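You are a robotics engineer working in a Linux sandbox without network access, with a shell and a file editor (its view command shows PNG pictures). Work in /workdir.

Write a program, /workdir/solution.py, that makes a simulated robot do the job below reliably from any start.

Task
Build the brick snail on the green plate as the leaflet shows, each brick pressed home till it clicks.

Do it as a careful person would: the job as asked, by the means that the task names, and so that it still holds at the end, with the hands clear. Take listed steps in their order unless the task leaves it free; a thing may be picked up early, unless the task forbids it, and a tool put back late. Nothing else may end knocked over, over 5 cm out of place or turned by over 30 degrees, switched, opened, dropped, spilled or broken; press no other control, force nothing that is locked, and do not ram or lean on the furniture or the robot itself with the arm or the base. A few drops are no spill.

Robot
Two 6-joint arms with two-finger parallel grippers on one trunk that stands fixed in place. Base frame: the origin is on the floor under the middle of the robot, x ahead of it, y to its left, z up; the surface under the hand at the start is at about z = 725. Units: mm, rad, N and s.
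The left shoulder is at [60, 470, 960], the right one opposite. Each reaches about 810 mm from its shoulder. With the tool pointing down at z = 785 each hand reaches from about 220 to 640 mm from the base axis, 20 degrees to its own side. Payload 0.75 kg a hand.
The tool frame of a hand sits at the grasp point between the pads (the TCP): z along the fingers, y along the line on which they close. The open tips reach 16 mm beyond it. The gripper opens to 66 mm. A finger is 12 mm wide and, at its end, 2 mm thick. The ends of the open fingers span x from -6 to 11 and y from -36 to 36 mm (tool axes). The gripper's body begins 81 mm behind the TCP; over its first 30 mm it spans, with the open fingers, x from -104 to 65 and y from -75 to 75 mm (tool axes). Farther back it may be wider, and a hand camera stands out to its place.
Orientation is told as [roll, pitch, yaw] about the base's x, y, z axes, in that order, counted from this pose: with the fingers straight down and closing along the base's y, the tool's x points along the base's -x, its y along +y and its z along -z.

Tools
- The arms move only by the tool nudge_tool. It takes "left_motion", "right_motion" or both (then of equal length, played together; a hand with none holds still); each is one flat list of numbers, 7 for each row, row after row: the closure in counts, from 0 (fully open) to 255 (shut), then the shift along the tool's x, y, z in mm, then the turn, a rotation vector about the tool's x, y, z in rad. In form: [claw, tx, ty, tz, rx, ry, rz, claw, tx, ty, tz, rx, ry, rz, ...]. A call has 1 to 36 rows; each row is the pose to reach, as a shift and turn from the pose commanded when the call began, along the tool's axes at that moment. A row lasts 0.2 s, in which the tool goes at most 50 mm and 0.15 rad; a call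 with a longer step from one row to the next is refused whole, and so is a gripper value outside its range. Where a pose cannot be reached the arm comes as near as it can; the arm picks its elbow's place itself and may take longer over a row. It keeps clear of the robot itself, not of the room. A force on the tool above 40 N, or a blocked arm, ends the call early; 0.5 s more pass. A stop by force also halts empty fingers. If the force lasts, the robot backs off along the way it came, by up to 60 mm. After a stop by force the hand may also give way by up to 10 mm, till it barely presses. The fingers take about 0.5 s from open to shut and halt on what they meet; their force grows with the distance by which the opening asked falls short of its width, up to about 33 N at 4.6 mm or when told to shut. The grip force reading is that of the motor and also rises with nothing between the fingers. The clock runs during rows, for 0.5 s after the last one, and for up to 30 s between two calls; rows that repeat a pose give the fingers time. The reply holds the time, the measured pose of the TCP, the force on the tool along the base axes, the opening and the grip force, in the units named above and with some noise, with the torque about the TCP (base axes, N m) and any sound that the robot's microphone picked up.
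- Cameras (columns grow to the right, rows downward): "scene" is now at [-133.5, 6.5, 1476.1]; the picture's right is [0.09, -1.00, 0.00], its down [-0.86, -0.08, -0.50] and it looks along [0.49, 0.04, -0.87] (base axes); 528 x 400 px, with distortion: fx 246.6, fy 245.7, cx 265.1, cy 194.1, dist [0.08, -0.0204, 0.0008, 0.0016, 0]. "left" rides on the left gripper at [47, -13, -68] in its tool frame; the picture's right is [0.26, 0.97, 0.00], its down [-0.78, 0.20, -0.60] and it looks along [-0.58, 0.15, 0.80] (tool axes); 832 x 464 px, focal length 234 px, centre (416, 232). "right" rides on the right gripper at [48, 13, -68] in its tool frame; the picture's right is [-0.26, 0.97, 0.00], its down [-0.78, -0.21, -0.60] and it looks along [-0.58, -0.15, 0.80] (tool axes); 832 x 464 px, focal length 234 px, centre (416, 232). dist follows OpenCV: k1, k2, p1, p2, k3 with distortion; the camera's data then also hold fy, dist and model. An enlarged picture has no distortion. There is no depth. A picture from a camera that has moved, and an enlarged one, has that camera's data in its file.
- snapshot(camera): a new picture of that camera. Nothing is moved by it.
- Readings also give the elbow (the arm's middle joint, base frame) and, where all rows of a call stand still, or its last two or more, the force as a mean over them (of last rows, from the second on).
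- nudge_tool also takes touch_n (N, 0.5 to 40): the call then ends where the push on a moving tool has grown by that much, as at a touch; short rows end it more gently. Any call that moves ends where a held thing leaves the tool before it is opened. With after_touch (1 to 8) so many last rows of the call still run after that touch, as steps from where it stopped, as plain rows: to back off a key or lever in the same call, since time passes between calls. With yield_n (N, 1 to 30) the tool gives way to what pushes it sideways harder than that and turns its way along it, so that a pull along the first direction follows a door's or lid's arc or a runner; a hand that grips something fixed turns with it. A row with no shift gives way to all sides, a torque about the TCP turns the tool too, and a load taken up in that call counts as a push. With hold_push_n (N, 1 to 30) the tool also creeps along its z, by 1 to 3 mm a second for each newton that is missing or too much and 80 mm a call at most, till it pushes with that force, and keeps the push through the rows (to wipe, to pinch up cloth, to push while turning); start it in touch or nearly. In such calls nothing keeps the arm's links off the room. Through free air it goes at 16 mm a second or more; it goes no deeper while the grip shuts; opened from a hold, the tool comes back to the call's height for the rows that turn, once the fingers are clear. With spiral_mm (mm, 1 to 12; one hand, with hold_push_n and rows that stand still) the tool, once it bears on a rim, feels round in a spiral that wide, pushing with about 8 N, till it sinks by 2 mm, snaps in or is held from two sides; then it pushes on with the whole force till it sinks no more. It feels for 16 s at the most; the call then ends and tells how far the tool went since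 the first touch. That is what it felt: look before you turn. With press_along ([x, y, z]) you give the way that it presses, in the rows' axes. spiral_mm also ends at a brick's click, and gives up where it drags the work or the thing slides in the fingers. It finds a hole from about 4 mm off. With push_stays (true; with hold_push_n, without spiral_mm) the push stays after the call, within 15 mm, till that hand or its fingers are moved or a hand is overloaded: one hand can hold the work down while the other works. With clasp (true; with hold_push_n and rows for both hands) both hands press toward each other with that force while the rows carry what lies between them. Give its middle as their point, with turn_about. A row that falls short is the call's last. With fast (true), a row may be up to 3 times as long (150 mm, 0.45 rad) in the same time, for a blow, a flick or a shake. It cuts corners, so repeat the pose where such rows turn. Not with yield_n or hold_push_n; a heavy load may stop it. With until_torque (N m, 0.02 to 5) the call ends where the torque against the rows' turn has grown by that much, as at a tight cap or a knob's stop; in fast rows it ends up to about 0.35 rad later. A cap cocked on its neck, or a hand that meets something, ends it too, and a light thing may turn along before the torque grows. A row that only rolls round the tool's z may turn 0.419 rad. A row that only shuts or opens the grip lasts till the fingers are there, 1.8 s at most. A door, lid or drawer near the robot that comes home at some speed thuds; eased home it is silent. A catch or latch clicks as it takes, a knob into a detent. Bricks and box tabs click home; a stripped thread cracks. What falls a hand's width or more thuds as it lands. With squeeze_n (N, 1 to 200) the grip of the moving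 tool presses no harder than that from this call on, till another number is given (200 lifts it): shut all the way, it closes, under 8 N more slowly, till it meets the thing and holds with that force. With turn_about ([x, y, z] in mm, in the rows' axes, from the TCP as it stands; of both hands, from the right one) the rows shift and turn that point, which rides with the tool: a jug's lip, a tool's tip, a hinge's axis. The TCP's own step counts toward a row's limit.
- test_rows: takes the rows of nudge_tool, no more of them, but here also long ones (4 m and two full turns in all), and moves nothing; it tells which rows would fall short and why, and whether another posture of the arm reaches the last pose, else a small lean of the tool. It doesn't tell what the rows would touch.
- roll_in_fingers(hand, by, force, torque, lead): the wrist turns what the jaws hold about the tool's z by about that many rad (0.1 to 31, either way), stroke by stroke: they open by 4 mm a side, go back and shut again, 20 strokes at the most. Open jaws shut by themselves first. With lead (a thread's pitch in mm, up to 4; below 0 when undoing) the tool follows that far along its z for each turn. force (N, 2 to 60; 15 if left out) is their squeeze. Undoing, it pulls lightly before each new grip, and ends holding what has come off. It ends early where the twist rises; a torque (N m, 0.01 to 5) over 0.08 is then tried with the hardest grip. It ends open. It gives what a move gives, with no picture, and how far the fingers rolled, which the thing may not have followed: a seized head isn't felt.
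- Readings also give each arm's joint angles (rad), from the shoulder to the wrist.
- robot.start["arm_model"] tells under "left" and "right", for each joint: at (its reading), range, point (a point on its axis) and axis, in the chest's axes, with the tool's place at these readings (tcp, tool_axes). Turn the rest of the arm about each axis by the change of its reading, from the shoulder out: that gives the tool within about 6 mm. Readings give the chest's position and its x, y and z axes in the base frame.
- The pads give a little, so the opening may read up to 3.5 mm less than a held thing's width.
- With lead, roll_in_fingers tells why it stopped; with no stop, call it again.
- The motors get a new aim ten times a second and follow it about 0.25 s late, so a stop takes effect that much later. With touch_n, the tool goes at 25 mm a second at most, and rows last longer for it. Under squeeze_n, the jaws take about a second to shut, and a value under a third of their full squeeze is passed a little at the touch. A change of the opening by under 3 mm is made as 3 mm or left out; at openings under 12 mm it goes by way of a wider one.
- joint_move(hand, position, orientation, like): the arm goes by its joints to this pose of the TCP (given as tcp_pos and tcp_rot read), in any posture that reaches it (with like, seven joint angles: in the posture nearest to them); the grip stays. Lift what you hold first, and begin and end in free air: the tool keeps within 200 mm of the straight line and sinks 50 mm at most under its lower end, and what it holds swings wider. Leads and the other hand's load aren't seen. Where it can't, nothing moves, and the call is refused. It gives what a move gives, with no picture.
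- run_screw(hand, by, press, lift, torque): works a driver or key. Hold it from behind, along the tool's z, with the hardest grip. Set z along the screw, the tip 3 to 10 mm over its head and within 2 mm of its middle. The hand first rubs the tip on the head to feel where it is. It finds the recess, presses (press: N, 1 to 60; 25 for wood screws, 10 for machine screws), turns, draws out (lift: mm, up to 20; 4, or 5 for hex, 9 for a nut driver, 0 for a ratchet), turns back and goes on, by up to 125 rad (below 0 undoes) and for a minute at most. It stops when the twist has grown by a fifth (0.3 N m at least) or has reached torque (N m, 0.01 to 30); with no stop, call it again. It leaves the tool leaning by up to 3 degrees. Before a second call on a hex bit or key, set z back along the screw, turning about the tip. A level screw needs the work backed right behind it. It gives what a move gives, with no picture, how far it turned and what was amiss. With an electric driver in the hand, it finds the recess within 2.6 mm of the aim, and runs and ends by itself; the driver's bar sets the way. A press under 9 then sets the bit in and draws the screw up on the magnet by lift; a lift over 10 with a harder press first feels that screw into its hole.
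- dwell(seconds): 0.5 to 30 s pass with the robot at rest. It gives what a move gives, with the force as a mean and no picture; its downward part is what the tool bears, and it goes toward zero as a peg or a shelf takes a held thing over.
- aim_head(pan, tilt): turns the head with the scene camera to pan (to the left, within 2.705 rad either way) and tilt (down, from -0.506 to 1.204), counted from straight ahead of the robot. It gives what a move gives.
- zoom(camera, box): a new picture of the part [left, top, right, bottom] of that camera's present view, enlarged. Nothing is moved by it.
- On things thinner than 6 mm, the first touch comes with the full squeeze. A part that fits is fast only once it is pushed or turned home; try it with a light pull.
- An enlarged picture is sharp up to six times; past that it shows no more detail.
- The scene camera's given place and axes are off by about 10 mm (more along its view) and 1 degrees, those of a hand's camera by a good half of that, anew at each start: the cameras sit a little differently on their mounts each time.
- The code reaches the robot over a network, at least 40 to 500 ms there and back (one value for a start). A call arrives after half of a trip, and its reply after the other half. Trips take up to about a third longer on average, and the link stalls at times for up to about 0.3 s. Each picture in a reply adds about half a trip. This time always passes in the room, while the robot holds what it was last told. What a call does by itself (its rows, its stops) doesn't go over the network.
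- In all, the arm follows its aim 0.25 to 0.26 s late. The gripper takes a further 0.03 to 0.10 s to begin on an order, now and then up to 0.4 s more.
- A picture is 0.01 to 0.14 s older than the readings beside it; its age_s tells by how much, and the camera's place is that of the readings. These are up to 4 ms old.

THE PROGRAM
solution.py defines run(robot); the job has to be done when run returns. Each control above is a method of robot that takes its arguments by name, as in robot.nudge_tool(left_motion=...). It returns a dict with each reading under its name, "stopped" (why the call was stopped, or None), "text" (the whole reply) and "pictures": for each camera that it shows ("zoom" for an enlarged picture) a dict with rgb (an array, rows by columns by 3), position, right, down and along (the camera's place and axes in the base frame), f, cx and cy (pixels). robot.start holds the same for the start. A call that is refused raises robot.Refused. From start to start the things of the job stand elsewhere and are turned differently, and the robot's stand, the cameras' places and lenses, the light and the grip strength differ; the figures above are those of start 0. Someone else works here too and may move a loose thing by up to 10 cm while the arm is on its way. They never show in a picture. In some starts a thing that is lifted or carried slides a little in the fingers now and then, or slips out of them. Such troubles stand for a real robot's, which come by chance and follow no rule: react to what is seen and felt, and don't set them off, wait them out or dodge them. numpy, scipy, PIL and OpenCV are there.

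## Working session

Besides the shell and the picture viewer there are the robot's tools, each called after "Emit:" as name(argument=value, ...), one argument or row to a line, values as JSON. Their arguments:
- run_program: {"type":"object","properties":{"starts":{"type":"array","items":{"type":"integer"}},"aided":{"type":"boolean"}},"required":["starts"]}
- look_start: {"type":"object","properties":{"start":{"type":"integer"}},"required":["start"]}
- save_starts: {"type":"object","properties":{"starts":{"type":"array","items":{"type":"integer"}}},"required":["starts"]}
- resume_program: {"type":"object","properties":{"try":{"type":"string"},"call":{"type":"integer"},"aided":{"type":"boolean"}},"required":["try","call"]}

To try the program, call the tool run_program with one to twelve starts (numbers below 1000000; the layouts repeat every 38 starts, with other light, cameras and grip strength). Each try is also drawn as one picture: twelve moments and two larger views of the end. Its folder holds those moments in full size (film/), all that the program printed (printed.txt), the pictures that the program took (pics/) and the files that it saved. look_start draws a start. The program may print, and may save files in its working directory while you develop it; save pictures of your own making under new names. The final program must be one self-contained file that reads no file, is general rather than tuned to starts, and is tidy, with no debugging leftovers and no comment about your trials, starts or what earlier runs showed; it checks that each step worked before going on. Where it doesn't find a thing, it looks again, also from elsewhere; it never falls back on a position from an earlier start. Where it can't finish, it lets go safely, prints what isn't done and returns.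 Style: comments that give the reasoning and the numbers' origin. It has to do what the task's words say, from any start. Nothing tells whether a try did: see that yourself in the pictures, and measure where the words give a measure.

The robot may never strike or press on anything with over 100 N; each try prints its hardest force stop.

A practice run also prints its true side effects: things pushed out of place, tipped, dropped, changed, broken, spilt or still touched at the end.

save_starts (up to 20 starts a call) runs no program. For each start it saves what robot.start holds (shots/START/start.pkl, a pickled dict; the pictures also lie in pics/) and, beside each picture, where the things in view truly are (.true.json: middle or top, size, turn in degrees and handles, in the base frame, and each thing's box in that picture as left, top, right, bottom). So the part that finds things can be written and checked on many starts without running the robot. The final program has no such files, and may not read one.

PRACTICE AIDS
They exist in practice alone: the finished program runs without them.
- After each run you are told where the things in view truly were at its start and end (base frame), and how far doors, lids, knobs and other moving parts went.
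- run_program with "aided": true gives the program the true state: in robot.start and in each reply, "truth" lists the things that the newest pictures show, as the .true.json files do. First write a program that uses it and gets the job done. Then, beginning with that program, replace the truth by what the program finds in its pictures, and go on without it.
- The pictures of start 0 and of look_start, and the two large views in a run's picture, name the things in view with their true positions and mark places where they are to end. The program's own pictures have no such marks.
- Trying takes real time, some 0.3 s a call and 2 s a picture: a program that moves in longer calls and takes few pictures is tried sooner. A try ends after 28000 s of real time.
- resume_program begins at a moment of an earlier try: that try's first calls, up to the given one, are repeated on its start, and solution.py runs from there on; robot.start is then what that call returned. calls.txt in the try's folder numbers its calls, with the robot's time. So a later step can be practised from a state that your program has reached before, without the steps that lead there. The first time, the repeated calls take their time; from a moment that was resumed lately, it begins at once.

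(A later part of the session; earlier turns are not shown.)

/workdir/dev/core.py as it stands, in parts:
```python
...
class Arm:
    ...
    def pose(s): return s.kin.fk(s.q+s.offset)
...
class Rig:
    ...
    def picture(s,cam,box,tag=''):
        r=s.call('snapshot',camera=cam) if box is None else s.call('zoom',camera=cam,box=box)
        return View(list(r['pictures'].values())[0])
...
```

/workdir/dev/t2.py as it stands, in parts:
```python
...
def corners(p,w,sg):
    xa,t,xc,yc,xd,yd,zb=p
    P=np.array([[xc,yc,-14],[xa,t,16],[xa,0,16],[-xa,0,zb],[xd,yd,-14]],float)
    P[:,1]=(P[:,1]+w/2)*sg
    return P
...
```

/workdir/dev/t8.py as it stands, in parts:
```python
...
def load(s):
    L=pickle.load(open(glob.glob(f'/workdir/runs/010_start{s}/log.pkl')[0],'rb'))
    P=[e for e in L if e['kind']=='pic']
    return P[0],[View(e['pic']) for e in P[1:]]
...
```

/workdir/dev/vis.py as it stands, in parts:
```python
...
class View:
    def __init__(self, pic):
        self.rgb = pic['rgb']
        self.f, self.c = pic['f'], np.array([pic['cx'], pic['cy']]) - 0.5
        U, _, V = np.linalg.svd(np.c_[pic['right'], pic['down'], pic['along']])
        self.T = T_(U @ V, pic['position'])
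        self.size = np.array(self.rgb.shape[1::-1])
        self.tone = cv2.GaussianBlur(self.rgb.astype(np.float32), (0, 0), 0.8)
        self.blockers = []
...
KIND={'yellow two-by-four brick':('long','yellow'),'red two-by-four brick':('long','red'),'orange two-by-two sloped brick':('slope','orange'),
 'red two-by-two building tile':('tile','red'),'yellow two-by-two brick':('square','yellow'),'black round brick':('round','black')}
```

View /workdir/pics/a.png

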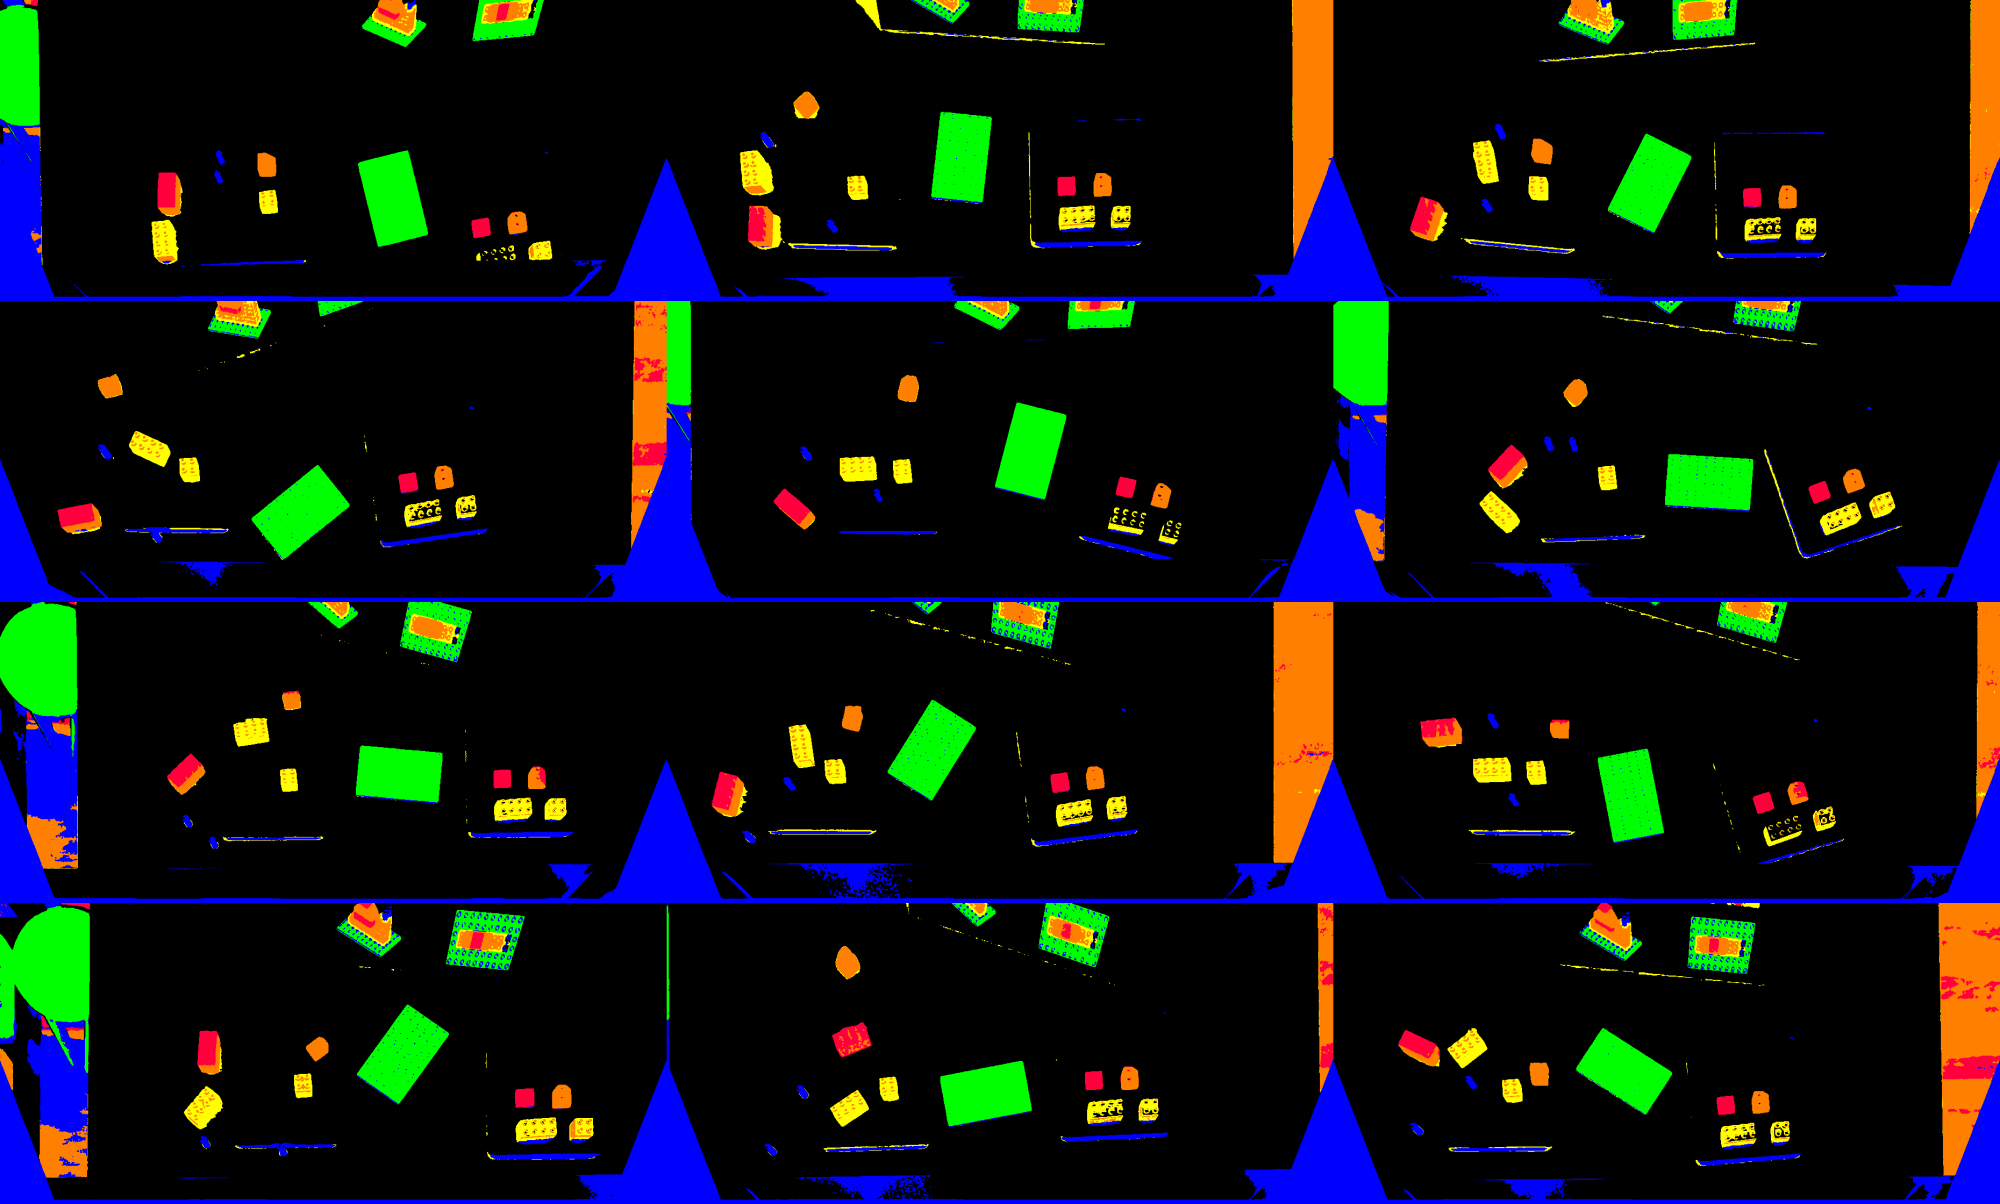

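```bash
mkdir -p /workdir/src; cd /workdir/src; cat > a_geometry.py <<'EOF'
"""Build the brick snail of the leaflet on the green plate.

The scene camera finds the plate, the trays and the loose bricks. Each brick is then fetched and set under the eye
of the hand's own camera: models of the held brick and of the snail so far are fitted to the same picture, which
gives their offset to about 0.1 mm whatever the arm's readings are worth. Poses are 4x4 matrices; mm, rad and N.
"""
from collections import namedtuple
from itertools import product

import cv2
import numpy as np
from scipy.optimize import least_squares
from scipy.spatial import ConvexHull
from scipy.spatial.transform import Rotation

cv2.setNumThreads(1)

# The bricks are the usual toy bricks at twice the size. GAP is the play that each side leaves to its neighbour.
PITCH, BRICK_H, PLATE_H, GAP = 16.0, 19.2, 6.4, 0.2
STUD_H, STUD_R, STUD_HOLE, SLOPE_LIP, ROUND_R = 4.3, 4.7, 2.9, 7.2, 7.4
TABLE, TRAY_FLOOR, TRAY_RIM = 725.0, 730.0, 739.0
TIP = 16.0                                   # the fingertips lie this far beyond the TCP

# The leaflet's steps 2 to 8: shape, colour and seats as (x, y, layer, turn). x runs from the middle of the
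# 10 x 6 plate toward the snail's head. The order within a step is free.
STEPS = [('long', 'yellow', [(-32, 0, 0, 0), (32, 0, 0, 0)]),
         ('long', 'red', [(-16, 0, 1, 0)]),
         ('slope', 'orange', [(-32, 0, 2, np.pi), (0, 0, 2, 0)]),
         ('tile', 'red', [(-16, 0, 3, 0)]),
         ('square', 'yellow', [(48, 0, 1, 0)]),
         ('square', 'yellow', [(48, 0, 2, 0)]),
         ('round', 'black', [(56, -8, 3, 0), (56, 8, 3, 0)])]


class Trouble(Exception):
    """A step didn't work; the caller clears up, looks again and has another go."""


# ---------------------------------------------------------------- geometry

FINGERS_DOWN = np.diag([-1.0, 1, -1])
UP = np.array([0, 0, 1.0])


def frame(R=np.eye(3), p=(0, 0, 0)):
    T = np.eye(4)
    T[:3, :3], T[:3, 3] = R, p
    return T


def inv(T):
    return frame(T[:3, :3].T, -T[:3, :3].T @ T[:3, 3])


def rot(w):
    return cv2.Rodrigues(np.array(w, float))[0]


def rotvec(R):
    return Rotation.from_matrix(R).as_rotvec()


def at(x=0, y=0, z=0, yaw=0):
    return frame(rot([0, 0, yaw]), (x, y, z))


def twist(x):
    return frame(rot(x[3:]), x[:3])


def untwist(T):
    return np.r_[T[:3, 3], rotvec(T[:3, :3])]


def apply(T, P):
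    return np.asarray(P, float) @ T[:3, :3].T + T[:3, 3]


def raised(T, h):
    return at(z=h) @ T


def wrap(a):
    return (a + np.pi) % (2 * np.pi) - np.pi


def bearing(v):
    return np.arctan2(v[1], v[0])


def level(T, z):
    """The pose T laid flat at the height z."""
    return at(T[0, 3], T[1, 3], z, bearing(T[:, 0]))


def pointing_down(p, yaw):
    return frame(rot([0, 0, yaw]) @ FINGERS_DOWN, p)


def lean_and_yaw(T):
    """A tool's orientation as a lean (a level rotation vector) after a turn about the vertical."""
    axis = np.array([T[1, 2], -T[0, 2], 0.0])
    size = np.linalg.norm(axis)
    lean = axis * np.arctan2(size, -T[2, 2]) / max(size, 1e-9)
    return lean, bearing((rot(-lean) @ T[:3, :3] @ FINGERS_DOWN)[:, 0])


def outside(box, half, P):
    """How far the points P lie outside a rectangle, seen from above; below zero inside it."""
    d = np.abs(apply(inv(box), P)[..., :2]) - half
    return np.linalg.norm(np.maximum(d, 0), axis=-1) + np.minimum(d.max(-1), 0)


# ---------------------------------------------------------------- models of the things

def circle(r, z, n, centre=(0, 0)):
    """Points, tangents and outward normals of a level circle."""
    a = (np.arange(n) + 0.5) * 2 * np.pi / n
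    out = np.c_[np.cos(a), np.sin(a), np.zeros(n)]
    return out * r + [*centre, z], np.cross(UP, out), out


class Shape:
    """A convex body with studs, and points along the edges that a camera can see of it."""

    def __init__(self, corners, studs=(), step=1.5, ring=16, radius=None):
        self.corners, self.studs, self.radius = np.array(corners, float), np.reshape(studs, (-1, 2)), radius
        self.half, self.top = self.corners[:, :2].max(0), self.corners[:, 2].max()
        self.planes = np.unique(ConvexHull(self.corners).equations.round(5) + 0.0, axis=0)
        rows = []

        def add(points, tangent, face1, face2, on_stud=0):
            columns = [np.broadcast_to(v, points.shape) for v in (points, tangent, face1, face2)]
            rows.append(np.c_[np.hstack(columns), np.full(len(points), on_stud)])

        if radius:
            add(*circle(radius, self.top, 40), UP)
            add(*circle(radius, 0, 40), -UP)
        else:
            on = np.abs(self.corners @ self.planes[:, :3].T + self.planes[:, 3]) < 0.01
            for i, j in zip(*np.triu_indices(len(self.planes), 1)):
                ends = self.corners[on[:, i] & on[:, j]]
                if len(ends) == 2:
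                    d = ends[1] - ends[0]
                    n = max(2, int(np.linalg.norm(d) / step))
                    add(ends[0] + np.outer((np.arange(n) + 0.5) / n, d), d / np.linalg.norm(d),
                        self.planes[i, :3], self.planes[j, :3])
        for centre in self.studs:
            for r, n in ((STUD_R, ring), (STUD_HOLE, ring * 3 // 4)):
                add(*circle(r, self.top + STUD_H, n, centre)[:2], UP, UP, 1)
        self.rows = np.vstack(rows)

    def edges(self, eye):
        """Rows of (point, tangent, 1 if on a stud) that face the eye."""
        sight = eye - self.rows[:, :3]
        sight /= np.linalg.norm(sight, axis=1)[:, None]
        facing = np.maximum((sight * self.rows[:, 6:9]).sum(1), (sight * self.rows[:, 9:12]).sum(1)) > 0.03
        e = self.rows[facing][:, [0, 1, 2, 3, 4, 5, 12]]
        if self.radius and np.hypot(*eye[:2]) > 1.5 * self.radius:
            for side in (1, -1):                          # the two lines where the sight grazes a cylinder
                a = bearing(eye) + side * np.arccos(self.radius / np.hypot(*eye[:2]))
                e = np.r_[e, [[self.radius * np.cos(a), self.radius * np.sin(a), z, 0, 0, 1, 0]
                              for z in np.arange(1, self.top, 1.5)]]
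        if len(self.studs):                               # studs hide bits of the top's far edges
            rim = np.flatnonzero((e[:, 6] == 0) & (e[:, 2] > self.top - 0.1))
            ray = (eye - e[rim, :3]) / (eye[2] - e[rim, 2:3])
            gaps = [np.linalg.norm((e[rim, :3] + ray * h)[:, None, :2] - self.studs, axis=2).min(1)
                    for h in (0.6 * STUD_H, STUD_H)]
            e = np.delete(e, rim[np.minimum(*gaps) < STUD_R + 0.3], axis=0)
        return e

    def hides(self, eye, P, grow):
        """Which of the points P lie in or behind the body, grown by so many mm."""
        normal, offset = self.planes[:, :3], self.planes[:, 3] - grow
        a, b = P @ normal.T + offset, eye @ normal.T + offset
        with np.errstate(divide='ignore', invalid='ignore'):
            t = a / (a - b)
        enter = np.where((a > 0) & (b <= 0), t, 0).max(1)
        leave = np.where((a <= 0) & (b > 0), t, 1).min(1)
        return (enter < leave - 1e-4) & ~((a > 0) & (b > 0)).any(1)


def block(nx, ny, height, studs=True, **detail):
    x, y = nx * PITCH / 2 - GAP, ny * PITCH / 2 - GAP
    grid = [((i - (nx - 1) / 2) * PITCH, (j - (ny - 1) / 2) * PITCH) for i in range(nx) for j in range(ny)]
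    return Shape(list(product((-x, x), (-y, y), (0, height))), grid if studs else (), **detail)


def slope_brick():
    e = PITCH - GAP
    side = [(-e, 0), (e, 0), (e, SLOPE_LIP), (0, BRICK_H), (-e, BRICK_H)]
    return Shape([(x, y, z) for x, z in side for y in (-e, e)], [(-8, -8), (-8, 8)])


# A shape's frame sits in the middle of its underside. The slope falls toward its +x.
SHAPES = dict(plate=block(10, 6, PLATE_H, step=2.5, ring=12), long=block(4, 2, BRICK_H), square=block(2, 2, BRICK_H),
              tile=block(2, 2, PLATE_H, studs=False), slope=slope_brick(),
              round=Shape(np.r_[circle(ROUND_R, 0, 16)[0], circle(ROUND_R, BRICK_H, 16)[0]], [(0, 0)], radius=ROUND_R))
TURN_OF_SYMMETRY = dict(long=np.pi, square=np.pi / 2, tile=np.pi / 2, slope=2 * np.pi, round=np.pi / 8)
KINDS_OF = dict(yellow=('long', 'square'), red=('long', 'tile'), orange=('slope',), black=('round',))


def alone(kind):
    return [(SHAPES[kind], np.eye(4))]


def seat_pose(seat):
    x, y, layer, turn = seat
    return at(x, y, PLATE_H + layer * BRICK_H, turn)


class FingerOutline:
    """The three edges of a finger that its hand's camera sees against the table (tool axes, pad at y = 0)."""

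    def __init__(self, side):
        line = np.array([(11, 15.1, -14), (4.8, 1.5, TIP), (4.8, 0, TIP), (-4.8, 0, TIP), (-15.7, 3.1, -14)])
        line, rows = line * [1, side, 1], []
        for a, b, first, last, n in ((0, 1, 0.3, 0.97, 24), (2, 3, 0.08, 0.92, 16), (3, 4, 0.03, 1, 24)):
            d = line[b] - line[a]
            rows += [[*(line[a] + t * d), *(d / np.linalg.norm(d)), 0] for t in np.linspace(first, last, n)]
        self.rows = np.array(rows)

    def edges(self, eye):
        return self.rows

    def hides(self, eye, P, grow):
        return np.zeros(len(P), bool)


def finger_bulk(side):
    tip = [(x, y, TIP) for x in (-4.8, 4.8) for y in (0, 1.5)]
    root = [(-26, 6, -42), (26, 6, -42), (17, 28, -42), (-17, 28, -42)]
    return Shape(np.array(tip + root) * [1, side, 1])


FINGER_OUTLINE = {side: FingerOutline(side) for side in (1, -1)}
FINGER_BULK = {side: finger_bulk(side) for side in (1, -1)}
EOF
cat > b_vision.py <<'EOF'
# ---------------------------------------------------------------- fitting models to pictures

# X is a model's pose in the camera, score the share of its visible edge that was found in the picture:
# 0.55 to 0.9 where it lies right, under 0.4 where it doesn't.
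Fit = namedtuple('Fit', 'X score')
Brick = namedtuple('Brick', 'kind colour pose score')
GOOD_FIT = 0.45


class View:
    """A picture with its camera. blockers are (shape, pose in the camera, margin) of things in the way."""

    def __init__(self, picture):
        self.rgb, self.f = picture['rgb'], picture['f']
        self.centre = np.array([picture['cx'], picture['cy']]) - 0.5
        U, _, V = np.linalg.svd(np.c_[picture['right'], picture['down'], picture['along']])
        self.pose = frame(U @ V, picture['position'])
        self.size = np.array(self.rgb.shape[1::-1])
        self.tone = cv2.GaussianBlur(self.rgb.astype(np.float32), (0, 0), 0.8)
        self.blockers, self.balance = [], np.ones(3, np.float32)

    def project(self, P):
        return P[..., :2] / np.maximum(P[..., 2:], 1) * self.f + self.centre

    def free(self):
        """1 where no blocker stands in the picture."""
        mask = np.ones(self.rgb.shape[:2], np.uint8)
        for shape, X, _ in self.blockers:
            hull = cv2.convexHull(np.clip(self.project(apply(X, shape.corners)), -5000, 5000).astype(np.int32))
            cv2.fillConvexPoly(mask, hull, 0)
            cv2.polylines(mask, [hull], True, 0, 7)
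        return mask

    def tint(self, colour):
        return tint(self.tone * self.balance, colour)


def table_balance(rgb):
    """Gains that take out a camera's cast and exposure: they bring the bare table to a standard beige."""
    c = rgb.reshape(-1, 3).astype(np.float32)
    warmth = (c[:, 0] - c[:, 2]) / (c[:, 0] + 10)
    wood = c[(warmth > 0.22) & (warmth < 0.55) & (c[:, 0] > c[:, 1]) & (c[:, 0] > np.percentile(c[:, 0], 40))]
    return np.float32([200, 162, 120]) / np.median(wood, axis=0) if len(wood) else np.ones(3, np.float32)


def tint(c, colour):
    """How much each pixel of a balanced picture looks like that colour, 0 to 1.

    Glare adds white, which leaves (g - b) / (r - b) alone: 0.63 for yellow, 0.36 for orange, 0 for red. The table
    shares its hue with yellow, but has a saturation of only 0.38, and more only where it lies in deep shade."""
    r, g, b = c[..., 0], c[..., 1], c[..., 2]
    saturation, hue = (r - b) / (r + 10), (g - b) / np.maximum(r - b, 1)

    def ramp(v, low, high):
        return np.clip((v - low) / (high - low), 0, 1)

    return {'yellow': lambda: ramp(saturation, 0.5, 0.64) * ramp(hue, 0.46, 0.54) * ramp(r, 40, 80),
            'orange': lambda: ramp(saturation, 0.45, 0.6) * ramp(hue, 0.14, 0.22) * ramp(hue, 0.5, 0.42) * ramp(r, 50, 110),
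            'red': lambda: ramp(saturation, 0.25, 0.45) * ramp(hue, 0.22, 0.14) * ramp(r, 25, 50),
            'black': lambda: ramp(c.max(-1), 75, 45) * ramp(r - b, 40, 25),
            'green': lambda: ramp((g - r) / (g + 20), 0, 0.1),
            'pale': lambda: ramp(saturation, 0.28, 0.22) * ramp(r, 90, 110)}[colour]()


def visible(view, parts, X):
    """Rows of (point, tangent, on a stud, part's number) of the parts [(shape, pose)] that the view can see."""
    eye, rows = inv(X)[:3, 3], []
    for k, (shape, A) in enumerate(parts):
        e = shape.edges(apply(inv(A), eye))
        rows.append(np.c_[apply(A, e[:, :3]), e[:, 3:6] @ A[:3, :3].T, e[:, 6], np.full(len(e), k)])
    e = np.vstack(rows)
    P = apply(X, e[:, :3])
    uv = view.project(P)
    e = e[(P[:, 2] > 15) & (uv > 3).all(1) & (uv < view.size - 4).all(1)]
    for k, (shape, A) in enumerate(parts if len(parts) > 1 else ()):
        e = e[(e[:, 7] == k) | ~shape.hides(apply(inv(A), eye), apply(inv(A), e[:, :3]), -0.05)]
    for shape, Y, margin in view.blockers:
        e = e[~shape.hides(inv(Y)[:3, 3], apply(inv(Y) @ X, e[:, :3]), margin)]
    return e


def probe(view, e, X, reach):
    """Across each edge point: where the picture has edges (px), how clear they are, and how the pose moves the point."""
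    P = apply(X, e[:, :3])
    uv = view.project(P)
    along = view.project(P + 0.1 * e[:, 3:6] @ X[:3, :3].T) - uv
    along /= np.linalg.norm(along, axis=1)[:, None] + 1e-9
    across, steps = np.c_[-along[:, 1], along[:, 0]], np.arange(-reach - 2, reach + 3)
    profile = 0
    for side in (-1, 0, 1):
        grid = ((uv + side * along)[:, None] + across[:, None] * steps[:, None]).astype(np.float32)
        profile = profile + cv2.remap(view.tone, grid, None, cv2.INTER_LINEAR, borderMode=cv2.BORDER_REPLICATE) / 3
    slope = np.linalg.norm(profile[:, 2:] - profile[:, :-2], axis=2) / 2
    before, here, after = slope[:, :-2], slope[:, 1:-1], slope[:, 2:]
    where = steps[2:-2] + np.clip(0.5 * (before - after) / np.minimum(before - 2 * here + after, -1e-9), -0.5, 0.5)
    contrast = here / (profile[:, 2:-2].mean(2) + 30)      # relative, so that edges in shade count; grain gives 0.02
    clear = np.where((here >= before) & (here > after), contrast ** 2 / (contrast ** 2 + 0.04 ** 2), 0)
    pull = (np.c_[across, -(across * P[:, :2]).sum(1) / P[:, 2]] * (view.f / P[:, 2:])) @ X[:3, :3]
    return where, clear, np.c_[pull, np.cross(e[:, :3], pull)]


def fit(view, parts, X, sigma, spreads, prior=None, studs=True):
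    """Pull a model onto the picture's edges, heeding those within ever smaller spreads (mm) of its own.

    sigma tells how far the pose may leave the prior, as a shift and a turn in the model's axes."""
    prior, stiffness = X if prior is None else prior, np.diag(1 / np.square(sigma))
    for spread in spreads:
        e = visible(view, parts, X)
        e = e if studs else e[e[:, 6] == 0]
        if len(e) < 12:
            return Fit(X, 0.0)
        px = max(0.6, spread * view.f / np.median(apply(X, e[:, :3])[:, 2]))
        where, clear, J = probe(view, e, X, int(np.ceil(2.5 * px)) + 1)
        x, off = np.zeros(6), untwist(inv(prior) @ X)
        for _ in range(5):
            weight = clear * np.exp(-0.5 * ((where - (J @ x)[:, None]) / px) ** 2)
            total = weight.sum(1)
            trusted = J.T * total / (total + 0.15) / (4 * px) ** 2    # neighbouring points err together, hence the 4
            aim = (weight * where).sum(1) / (total + 1e-9)
            x = np.linalg.solve(trusted @ J + stiffness, trusted @ aim - stiffness @ off)
        X = X @ twist(x)
    return Fit(X, float(weight.max(1).mean()))


def search(view, parts, X, reach, yaws, colour=None, blur=1.2):
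    """The best places, best first, for a model that is slid (mm) and turned in its own level plane.

    The picture is laid out on the plane of the first part's top, where sliding the model only shifts its pattern."""
    top, eye = parts[0][0].top, inv(X)[:3, 3]
    radius = max(np.linalg.norm(apply(A, shape.corners)[:, :2], axis=1).max() for shape, A in parts)
    scale = float(np.clip(view.f / np.linalg.norm(eye), 0.8, 1.6 / blur))
    m = int((radius + 6 + min(25 * np.hypot(*eye[:2]) / max(eye[2] - top, 1), 60)) * scale)
    n = m + int(reach * scale)
    plane = np.array([[1 / scale, 0, -n / scale], [0, 1 / scale, -n / scale], [0, 0, top], [0, 0, 1]])
    to_picture = np.array([[view.f, 0, view.centre[0]], [0, view.f, view.centre[1]], [0, 0, 1]]) @ (X @ plane)[:3]

    def laid_out(image, border=cv2.BORDER_CONSTANT):
        return cv2.warpPerspective(image, to_picture, (2 * n + 1,) * 2, borderMode=border,
                                   flags=cv2.INTER_LINEAR | cv2.WARP_INVERSE_MAP)

    def onto_plane(P):
        return (eye + (P - eye) * ((top - eye[2]) / (P[:, 2:] - eye[2])))[:, :2] * scale + m

    # Edges are told by twice their angle, so that it doesn't matter which side is the brighter one.
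    tone = cv2.GaussianBlur(np.log(laid_out(view.tone, cv2.BORDER_REPLICATE) + 30), (0, 0), 0.6)
    free = cv2.erode(laid_out(view.free()), np.ones((3, 3), np.uint8)).astype(np.float32)
    gx, gy = (cv2.Sobel(tone, -1, *d, ksize=3, scale=1 / 8) for d in ((1, 0), (0, 1)))
    xx, yy, xy = (gx * gx).sum(2), (gy * gy).sum(2), (gx * gy).sum(2)
    field = np.dstack([xx - yy, 2 * xy]) * (free / (xx + yy + 0.04 ** 2))[..., None]
    field = cv2.GaussianBlur(field, (0, 0), 0.6 * blur * scale)
    coloured = None if colour is None else (2 * laid_out(view.tint(colour)) - 1) * free
    found = []
    for yaw in yaws:
        Z = at(yaw=yaw)
        e = visible(view, parts, X @ Z)
        if len(e) < 12:
            continue
        P = apply(Z, e[:, :3])
        uv = onto_plane(P)
        angle = 2 * bearing((onto_plane(P + 0.1 * e[:, 3:6] @ Z[:3, :3].T) - uv).T)
        column, row = np.clip(uv.round().astype(int), 0, 2 * m).T
        pattern = np.zeros((2 * m + 1, 2 * m + 1, 2), np.float32)
        np.add.at(pattern, (row, column), -np.c_[np.cos(angle), np.sin(angle)] / len(e))
        score = cv2.matchTemplate(field, pattern, cv2.TM_CCORR)
        if colour:                                   # the colour within the outline and none in 4 mm around it
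            body = np.zeros(pattern.shape[:2], np.uint8)
            cv2.fillConvexPoly(body, cv2.convexHull(onto_plane(apply(Z, parts[0][0].corners)).round().astype(np.int32)), 1)
            rim = cv2.dilate(body, np.ones((2 * int(4 * scale) + 1,) * 2, np.uint8)) - body
            contrast = (body / body.sum() - rim / max(rim.sum(), 1)).astype(np.float32)
            score += 0.25 * cv2.matchTemplate(coloured, contrast, cv2.TM_CCORR)
        _, best, _, spot = cv2.minMaxLoc(score)
        found.append(Fit(X @ at(*(np.array(spot) - (n - m)) / scale, 0, yaw), best))
    return sorted(found, key=lambda f: -f.score)


def find_mount(view, stated, width):
    """Where a hand's camera truly sits in the tool's frame, from the outlines of its two fingers."""
    parts = [(FINGER_OUTLINE[side], at(y=side * width / 2)) for side in (1, -1)]
    tone, grey = view.tone, view.rgb.max(2).astype(np.float32)
    dark = 200 * np.clip(grey / np.percentile(grey, 75), 0.2, 0.65)     # first only black against not black
    view.tone, view.blockers = cv2.GaussianBlur(np.dstack([dark] * 3), (0, 0), 0.8), []
    rough = fit(view, parts, inv(stated), [15, 15, 15, 0.003, 0.003, 0.003], (8, 6, 4, 2, 1, 0.5, 0.3))
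    view.tone = tone
    fine = fit(view, parts, rough.X, [15, 15, 15, 0.01, 0.01, 0.01], (0.4, 0.3, 0.3), prior=inv(stated))
    return inv(fine.X), fine.score


def find_snail(view, parts, X, reach, yaws):
    """Search for the plate with what is built on it. Its studs repeat, so the outline gets a try of its own."""
    sigma, fits = [10, 10, 10, 0.07, 0.07, 0.07], [Fit(X, 0.0)]
    for rough in search(view, parts, X, reach, yaws, 'green', blur=1.5)[:2]:
        for start in (rough.X, fit(view, parts, rough.X, sigma, (4, 3, 2, 1), studs=False).X):
            fits.append(fit(view, parts, start, sigma, (2, 1.5, 1, 1, 0.5, 0.3, 0.3)))
    return max(fits, key=lambda f: f.score)


# ---------------------------------------------------------------- finding things on the table

def disc(diameter):
    return cv2.getStructuringElement(cv2.MORPH_ELLIPSE, (diameter, diameter))


class Overhead:
    """Views laid out on a level plane at one pixel to the mm: columns along the base's x, rows along its y."""

    def __init__(self, views, low, high, z):
        self.views, self.low = views, np.array(low, float)
        x, y = np.meshgrid(np.arange(low[0], high[0]), np.arange(low[1], high[1]))
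        points = np.dstack([x, y, np.full(x.shape, z)])
        self.tone, self.seen = np.zeros(points.shape, np.float32), np.zeros(x.shape, np.uint8)
        self.source, inset = np.zeros(x.shape, int), np.zeros(x.shape)
        for k, view in enumerate(views):
            uv = view.project(apply(inv(view.pose), points)).astype(np.float32)
            margin = np.minimum(uv, view.size - 1 - uv).min(2)
            take = margin > inset
            self.tone[take] = (cv2.remap(view.tone, uv, None, cv2.INTER_LINEAR) * view.balance)[take]
            self.seen[take] = cv2.remap(view.free(), uv, None, cv2.INTER_NEAREST)[take]
            self.source[take], inset[take] = k, margin[take]

    def patches(self, colour, least, most, thin=9):
        """Outlines (base x, y) of the patches of a colour with an area within bounds, the largest first."""
        mask = (tint(self.tone, colour) > 0.5).astype(np.uint8) * self.seen
        if colour != 'black':                        # glare may leave only the studs coloured
            mask = cv2.morphologyEx(mask, cv2.MORPH_CLOSE, disc(9))
        mask = cv2.morphologyEx(mask, cv2.MORPH_OPEN, disc(thin))          # lines of shade are thinner
        outlines = cv2.findContours(mask, cv2.RETR_EXTERNAL, cv2.CHAIN_APPROX_NONE)[0]
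        outlines = sorted((o for o in outlines if least < cv2.contourArea(o) < most), key=cv2.contourArea, reverse=True)
        return [(o[:, 0] + self.low).astype(np.float32) for o in outlines]

    def view_of(self, p):
        column, row = np.clip(p[:2] - self.low, 0, np.array(self.seen.shape[::-1]) - 1).astype(int)
        return self.views[self.source[row, column]]


def rectangle(outline, z):
    """Pose and half sides of the smallest rectangle round an outline, its x along the longer side."""
    centre, size, angle = cv2.minAreaRect(outline)
    return at(*centre, z, np.radians(angle + 90 * (size[1] > size[0]))), np.sort(size)[::-1] / 2


def overlap(view, kind, X, outline, z):
    """Area of intersection over area of union, of a brick's silhouette and a patch laid out at the height z."""
    eye, P = view.pose[:3, 3], apply(view.pose @ X, SHAPES[kind].corners)
    silhouette = cv2.convexHull((eye + (P - eye) * (z - eye[2]) / (P[:, 2:] - eye[2]))[:, :2].astype(np.float32))
    patch = cv2.convexHull(outline)
    both = cv2.intersectConvexConvex(silhouette, patch)[0]
    return both / (cv2.contourArea(silhouette) + cv2.contourArea(patch) - both)


def match_brick(view, kind, colour, pose, reach, yaws):
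    """An upright brick of this kind near a pose: its pose in the camera and score."""
    fits = [fit(view, alone(kind), rough.X, [8, 8, 4, 0.02, 0.02, 0.1], (1.5, 1, 0.7, 0.5, 0.3, 0.25))
            for rough in search(view, alone(kind), inv(view.pose) @ pose, reach, yaws, colour)[:2]]
    return max(fits, key=lambda f: f.score, default=Fit(np.eye(4), 0.0))


def find_bricks(views, low, high, colours):
    """The upright bricks of these colours that the views show on the table, within x, y bounds."""
    z = TRAY_RIM
    above, found = Overhead(views, low, high, z), []
    printed = [cv2.convexHull(o) for o in above.patches('green', 500, np.inf)]    # the leaflet's pictures, or the snail
    for colour in colours:
        for outline in above.patches(colour, 100, 900 if colour == 'black' else 6000):
            centre = outline.mean(0)
            if any(cv2.pointPolygonTest(hull, centre.tolist(), True) > -3 for hull in printed):
                continue
            view, guesses = above.view_of(centre), []
            for kind in KINDS_OF[colour]:
                yaws = [0] if kind == 'round' else np.arange(0, TURN_OF_SYMMETRY[kind], np.pi / 24)
                f = match_brick(view, kind, colour, at(*centre, (TABLE + TRAY_FLOOR) / 2), 22, yaws)
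                if f.score > 0:
                    guesses.append((f.score + overlap(view, kind, f.X, outline, z), Brick(kind, colour, view.pose @ f.X, f.score)))
            if guesses:
                found.append(max(guesses, key=lambda g: g[0]))
    return found
EOF
cat > /workdir/dev/mk.sh <<'EOF'
cd /workdir/src; python3 - <<'PY'
import glob
open('/workdir/dev/snail.py','w').write('\n\n'.join(open(f).read() for f in sorted(glob.glob('[a-z]_*.py'))))
PY
EOF
sh /workdir/dev/mk.sh; cd /workdir/dev; cat > t10.py <<'EOF'
import sys,glob,pickle,time
from snail import *
from vis import KIND
np.set_printoptions(suppress=True,linewidth=220,precision=1)
for s in (0,2,3,4,5,6,8,9,10,12,14,16):
    L=pickle.load(open(f'/workdir/runs/010_start{s}/log.pkl','rb')); P=[e for e in L if e['kind']=='pic']
    views=[View(e['pic']) for e in P[1:]]; bal=table_balance(np.vstack([v.rgb for v in views]))
    for v in views: v.balance=bal
    t=time.time(); F=find_bricks(views,(170,-620),(720,620),list(KINDS_OF)); t=time.time()-t
    TR=[x for x in P[0]['truth'] if x['name'] in KIND]; pl=[x for x in P[0]['truth'] if 'plate' in x['name']][0]
    above=Overhead(views,(170,-620),(720,620),TABLE+PLATE_H)
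    g=[rectangle(o,TABLE) for o in above.patches('green',8000,30000)]
    off=g[0][0][:2,3]-pl['centre'][:2]
    out=[];used=set()
    for x in TR:
        d=[np.linalg.norm(b.pose[:2,3]-off-x['centre'][:2]) for _,b in F]; i=int(np.argmin(d)); sc,b=F[i]; used.add(i)
        ok=(b.kind,b.colour)==KIND[x['name']] and d[i]<25
        per=np.degrees(TURN_OF_SYMMETRY[b.kind]); dy=(np.degrees(bearing(b.pose[:,0]))-x['yaw']+per/2)%per-per/2
        out.append('%s%s %.2f/%.2f d%d y%d'%('' if ok else 'WRONG ',KIND[x['name']][0][:2],b.score,sc-b.score,d[i],0 if b.kind=='round' else dy))
    print(s,'%.1fs'%t,'off',off,[h for _,h in g],'trays',[rectangle(o,0)[1] for o in Overhead(views,(170,-620),(720,620),TRAY_RIM).patches('pale',20000,70000,15)]); print('   ',' | '.join(out))
    print('    extra',[(b.kind,b.colour,b.pose[:2,3].round().tolist(),round(b.score,2),round(sc-b.score,2)) for i,(sc,b) in enumerate(F) if i not in used])
EOF
python3 t10.py
```

```text
0 2.1s off [219.4 699.3] [array([156.7,  35.2]), array([82.2, 49.4])] trays [array([134.5, 127.5]), array([116.7, 106.3]), array([227.5,  59. ])]
    WRONG lo 0.65/0.75 d126 y78 | WRONG lo 0.32/0.00 d414 y0 | WRONG lo 0.46/0.27 d415 y0 | WRONG sl 0.65/0.75 d160 y81 | WRONG sl 0.46/0.27 d229 y0 | WRONG ti 0.32/0.00 d179 y0 | WRONG sq 0.32/0.00 d238 y0 | WRONG sq 0.65/0.75 d96 y81 | WRONG ro 0.46/0.27 d319 y0 | WRONG ro 0.46/0.27 d303 y0
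    extra [('long', 'yellow', [270.0, 314.0], 0.67, 0.91), ('square', 'yellow', [343.0, 121.0], 0.68, 0.89), ('square', 'yellow', [249.0, -382.0], 0.56, 0.77), ('tile', 'red', [298.0, -276.0], 0.83, 0.95), ('tile', 'red', [708.0, -98.0], 0.33, 0.29), ('slope', 'orange', [411.0, 123.0], 0.69, 0.91), ('slope', 'orange', [305.0, -343.0], 0.69, 0.86), ('slope', 'orange', [709.0, -105.0], 0.3, 0.48), ('round', 'black', [426.0, 210.0], 0.77, 0.71), ('round', 'black', [390.0, 214.0], 0.78, 0.67)]
2 3.3s off [-15.7  -1.6] [array([81.8, 48.8])] trays [array([115.4, 106.4]), array([115., 106.])]
    lo 0.62/0.90 d4 y0 | lo 0.63/0.82 d3 y0 | lo 0.69/0.79 d2 y0 | sl 0.70/0.86 d4 y0 | sl 0.68/0.84 d3 y0 | ti 0.84/0.94 d3 y0 | sq 0.67/0.91 d1 y0 | sq 0.61/0.84 d5 y0 | ro 0.79/0.63 d4 y0 | ro 0.82/0.73 d1 y0
    extra [('square', 'yellow', [714.0, 244.0], 0.25, 0.42), ('square', 'yellow', [281.0, 414.0], 0.29, 0.26), ('long', 'yellow', [275.0, 290.0], 0.2, 0.13), ('long', 'yellow', [276.0, 324.0], 0.22, 0.11), ('slope', 'orange', [334.0, -565.0], 0.41, 0.25)]
3 2.1s off [-21.8  17.9] [array([80.7, 49.2])] trays [array([114.3, 105.5]), array([115.7, 108.1]), array([224.5,  56. ])]
    WRONG lo 0.56/0.42 d15 y0 | lo 0.62/0.91 d10 y-1 | lo 0.71/0.87 d10 y-1 | sl 0.66/0.84 d4 y0 | sl 0.65/0.94 d7 y-1 | ti 0.82/0.94 d2 y-1 | sq 0.67/0.90 d8 y0 | sq 0.64/0.85 d3 y0 | ro 0.79/0.78 d10 y0 | ro 0.80/0.69 d11 y0
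    extra [('long', 'yellow', [272.0, 263.0], 0.15, 0.09), ('square', 'yellow', [270.0, 186.0], 0.19, 0.07), ('tile', 'red', [712.0, 162.0], 0.34, 0.23), ('slope', 'orange', [356.0, -584.0], 0.43, 0.47), ('slope', 'orange', [715.0, 156.0], 0.37, 0.4)]
4 2.3s off [ 10.8 -17.5] [array([81.2, 49.5])] trays [array([116.5, 106.5]), array([116. , 105.9])]
    lo 0.58/0.04 d2 y0 | lo 0.68/0.94 d6 y0 | lo 0.70/0.69 d3 y0 | sl 0.73/0.86 d2 y0 | sl 0.69/0.95 d5 y0 | ti 0.85/0.94 d1 y0 | sq 0.66/0.90 d5 y0 | sq 0.62/0.74 d1 y0 | ro 0.76/0.47 d1 y0 | ro 0.80/0.75 d3 y0
    extra [('square', 'yellow', [322.0, -151.0], 0.52, 0.66), ('long', 'red', [431.0, -592.0], 0.29, 0.32), ('tile', 'red', [710.0, 187.0], 0.34, 0.29), ('slope', 'orange', [345.0, -575.0], 0.43, 0.24), ('slope', 'orange', [718.0, 194.0], 0.38, 0.31), ('slope', 'orange', [318.0, 455.0], 0.56, 0.09), ('round', 'black', [177.0, 510.0], 0.36, 0.7)]
5 1.5s off [ 14.7 -14. ] [array([83. , 49.1]), array([125.5,  20.5])] trays [array([170.2, 126.2]), array([116.5, 107. ]), array([223. ,  38.5])]
    lo 0.47/0.24 d2 y0 | lo 0.61/0.90 d4 y0 | lo 0.66/0.90 d5 y0 | sl 0.64/0.82 d5 y0 | sl 0.62/0.92 d2 y0 | ti 0.81/0.93 d4 y0 | sq 0.66/0.85 d3 y1 | sq 0.55/0.21 d4 y0 | ro 0.80/0.65 d3 y0 | ro 0.78/0.64 d5 y0
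    extra []
6 1.5s off [196.5 641.5] [array([140.5,  49.5]), array([80.3, 49.3])] trays [array([114.7, 105.5]), array([114.1, 104.6])]
    WRONG lo 0.67/0.87 d97 y24 | WRONG lo 0.19/0.01 d413 y0 | WRONG lo 0.19/0.01 d431 y0 | WRONG sl 0.68/0.92 d131 y118 | WRONG sl 0.19/0.01 d429 y0 | WRONG ti 0.67/0.87 d160 y26 | WRONG sq 0.19/0.01 d260 y0 | WRONG sq 0.68/0.92 d83 y-60 | WRONG ro 0.19/0.01 d385 y0 | WRONG ro 0.19/0.01 d350 y0
    extra [('long', 'yellow', [327.0, 311.0], 0.59, 0.92), ('long', 'yellow', [314.0, -322.0], 0.58, 0.92), ('square', 'yellow', [340.0, -399.0], 0.66, 0.93), ('square', 'yellow', [390.0, 110.0], 0.67, 0.91), ('tile', 'red', [367.0, -285.0], 0.92, 0.95), ('slope', 'orange', [386.0, -350.0], 0.69, 0.92), ('round', 'black', [453.0, 219.0], 0.79, 0.73), ('round', 'black', [452.0, 173.0], 0.8, 0.71), ('round', 'black', [167.0, 506.0], 0.42, 0.23)]
8 1.7s off [-1.5  6.4] [array([78.1, 47.8]), array([59.6, 51.7])] trays [array([110.7, 103.1]), array([110.9, 102.3])]
    lo 0.50/0.83 d10 y1 | lo 0.55/0.89 d6 y0 | lo 0.51/0.69 d11 y0 | sl 0.60/0.73 d7 y1 | sl 0.56/0.75 d9 y0 | ti 0.75/0.90 d7 y1 | sq 0.55/0.81 d5 y0 | sq 0.55/0.82 d10 y0 | ro 0.75/0.37 d11 y0 | WRONG ro 0.53/0.24 d74 y-132
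    extra [('round', 'black', [480.0, 635.0], 0.29, 0.01), ('round', 'black', [174.0, -512.0], 0.58, 0.42)]
9 1.7s off [11.6 20.9] [array([81.6, 50.1])] trays [array([116.5, 108.5]), array([115.4, 104.7])]
    lo 0.56/0.90 d2 y0 | lo 0.66/0.94 d4 y0 | lo 0.70/0.89 d2 y0 | sl 0.64/0.85 d0 y0 | sl 0.63/0.94 d5 y1 | ti 0.88/0.95 d1 y0 | sq 0.65/0.92 d3 y0 | sq 0.62/0.85 d1 y0 | ro 0.78/0.65 d1 y0 | ro 0.81/0.78 d4 y0
    extra [('long', 'yellow', [308.0, 269.0], 0.23, 0.04)]
10 1.9s off [8.5 7.7] [array([81.6, 48.6])] trays [array([171. , 140.3]), array([115., 106.])]
    WRONG lo 0.50/0.26 d15 y0 | lo 0.66/0.92 d5 y0 | lo 0.64/0.64 d2 y0 | sl 0.71/0.84 d0 y0 | sl 0.65/0.79 d4 y0 | ti 0.91/0.96 d0 y0 | sq 0.69/0.85 d4 y0 | sq 0.60/0.45 d0 y0 | ro 0.79/0.70 d5 y0 | ro 0.83/0.62 d4 y0
    extra [('slope', 'orange', [389.0, -597.0], 0.4, 0.47), ('slope', 'orange', [475.0, 434.0], 0.5, 0.19), ('slope', 'orange', [477.0, 401.0], 0.44, 0.14)]
12 2.5s off [-10.3 -28.6] [array([83.2, 49. ]), array([68.6, 52.9])] trays [array([116.1, 110. ]), array([235. ,  73.5]), array([115.5, 105.5])]
    lo 0.60/0.91 d5 y0 | lo 0.64/0.93 d3 y0 | lo 0.66/0.76 d5 y0 | sl 0.66/0.87 d8 y0 | sl 0.72/0.88 d1 y-1 | ti 0.88/0.94 d6 y0 | sq 0.70/0.90 d2 y0 | sq 0.62/0.89 d9 y0 | ro 0.64/0.42 d3 y0 | ro 0.81/0.39 d4 y0
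    extra [('tile', 'red', [701.0, -52.0], 0.34, 0.33), ('tile', 'red', [723.0, 634.0], 0.6, 0.18), ('tile', 'red', [721.0, -57.0], 0.3, 0.21), ('long', 'red', [737.0, 488.0], 0.47, 0.03), ('slope', 'orange', [702.0, -62.0], 0.36, 0.49), ('slope', 'orange', [426.0, 232.0], 0.63, 0.29), ('slope', 'orange', [435.0, 627.0], 0.5, 0.12), ('round', 'black', [707.0, 605.0], 0.49, 0.51), ('round', 'black', [725.0, 535.0], 0.49, 0.26), ('round', 'black', [695.0, -101.0], 0.36, 0.28)]
14 1.7s off [-9.2 -6.9] [array([80.2, 48.7]), array([60.9, 52.8])] trays [array([114.6, 105.5]), array([113.8, 103.7]), array([221.,  76.])]
    lo 0.57/0.61 d9 y0 | lo 0.63/0.90 d1 y0 | lo 0.56/0.93 d0 y0 | sl 0.65/0.84 d8 y0 | sl 0.59/0.95 d10 y0 | ti 0.85/0.92 d6 y1 | sq 0.60/0.85 d1 y1 | sq 0.57/0.80 d9 y1 | ro 0.74/0.31 d11 y0 | ro 0.77/0.63 d10 y0
    extra [('tile', 'red', [442.0, -614.0], 0.44, 0.57), ('slope', 'orange', [403.0, -615.0], 0.54, 0.21)]
16 2.2s off [-22.    8.1] [array([79.1, 47.6]), array([60.3, 49. ])] trays [array([111. , 102.8]), array([111. , 103.5]), array([224.,  76.])]
    lo 0.54/0.65 d11 y1 | lo 0.55/0.92 d5 y0 | lo 0.61/0.79 d8 y0 | sl 0.58/0.85 d8 y0 | sl 0.59/0.85 d4 y0 | ti 0.80/0.93 d7 y0 | sq 0.58/0.85 d4 y1 | sq 0.58/0.68 d10 y0 | ro 0.77/0.61 d10 y0 | ro 0.77/0.68 d6 y0
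    extra [('square', 'yellow', [733.0, -162.0], 0.41, 0.13), ('long', 'red', [409.0, -547.0], 0.32, 0.59), ('tile', 'red', [707.0, 120.0], 0.3, 0.32), ('tile', 'red', [686.0, 105.0], 0.34, 0.25), ('slope', 'orange', [689.0, 115.0], 0.32, 0.49)]
```

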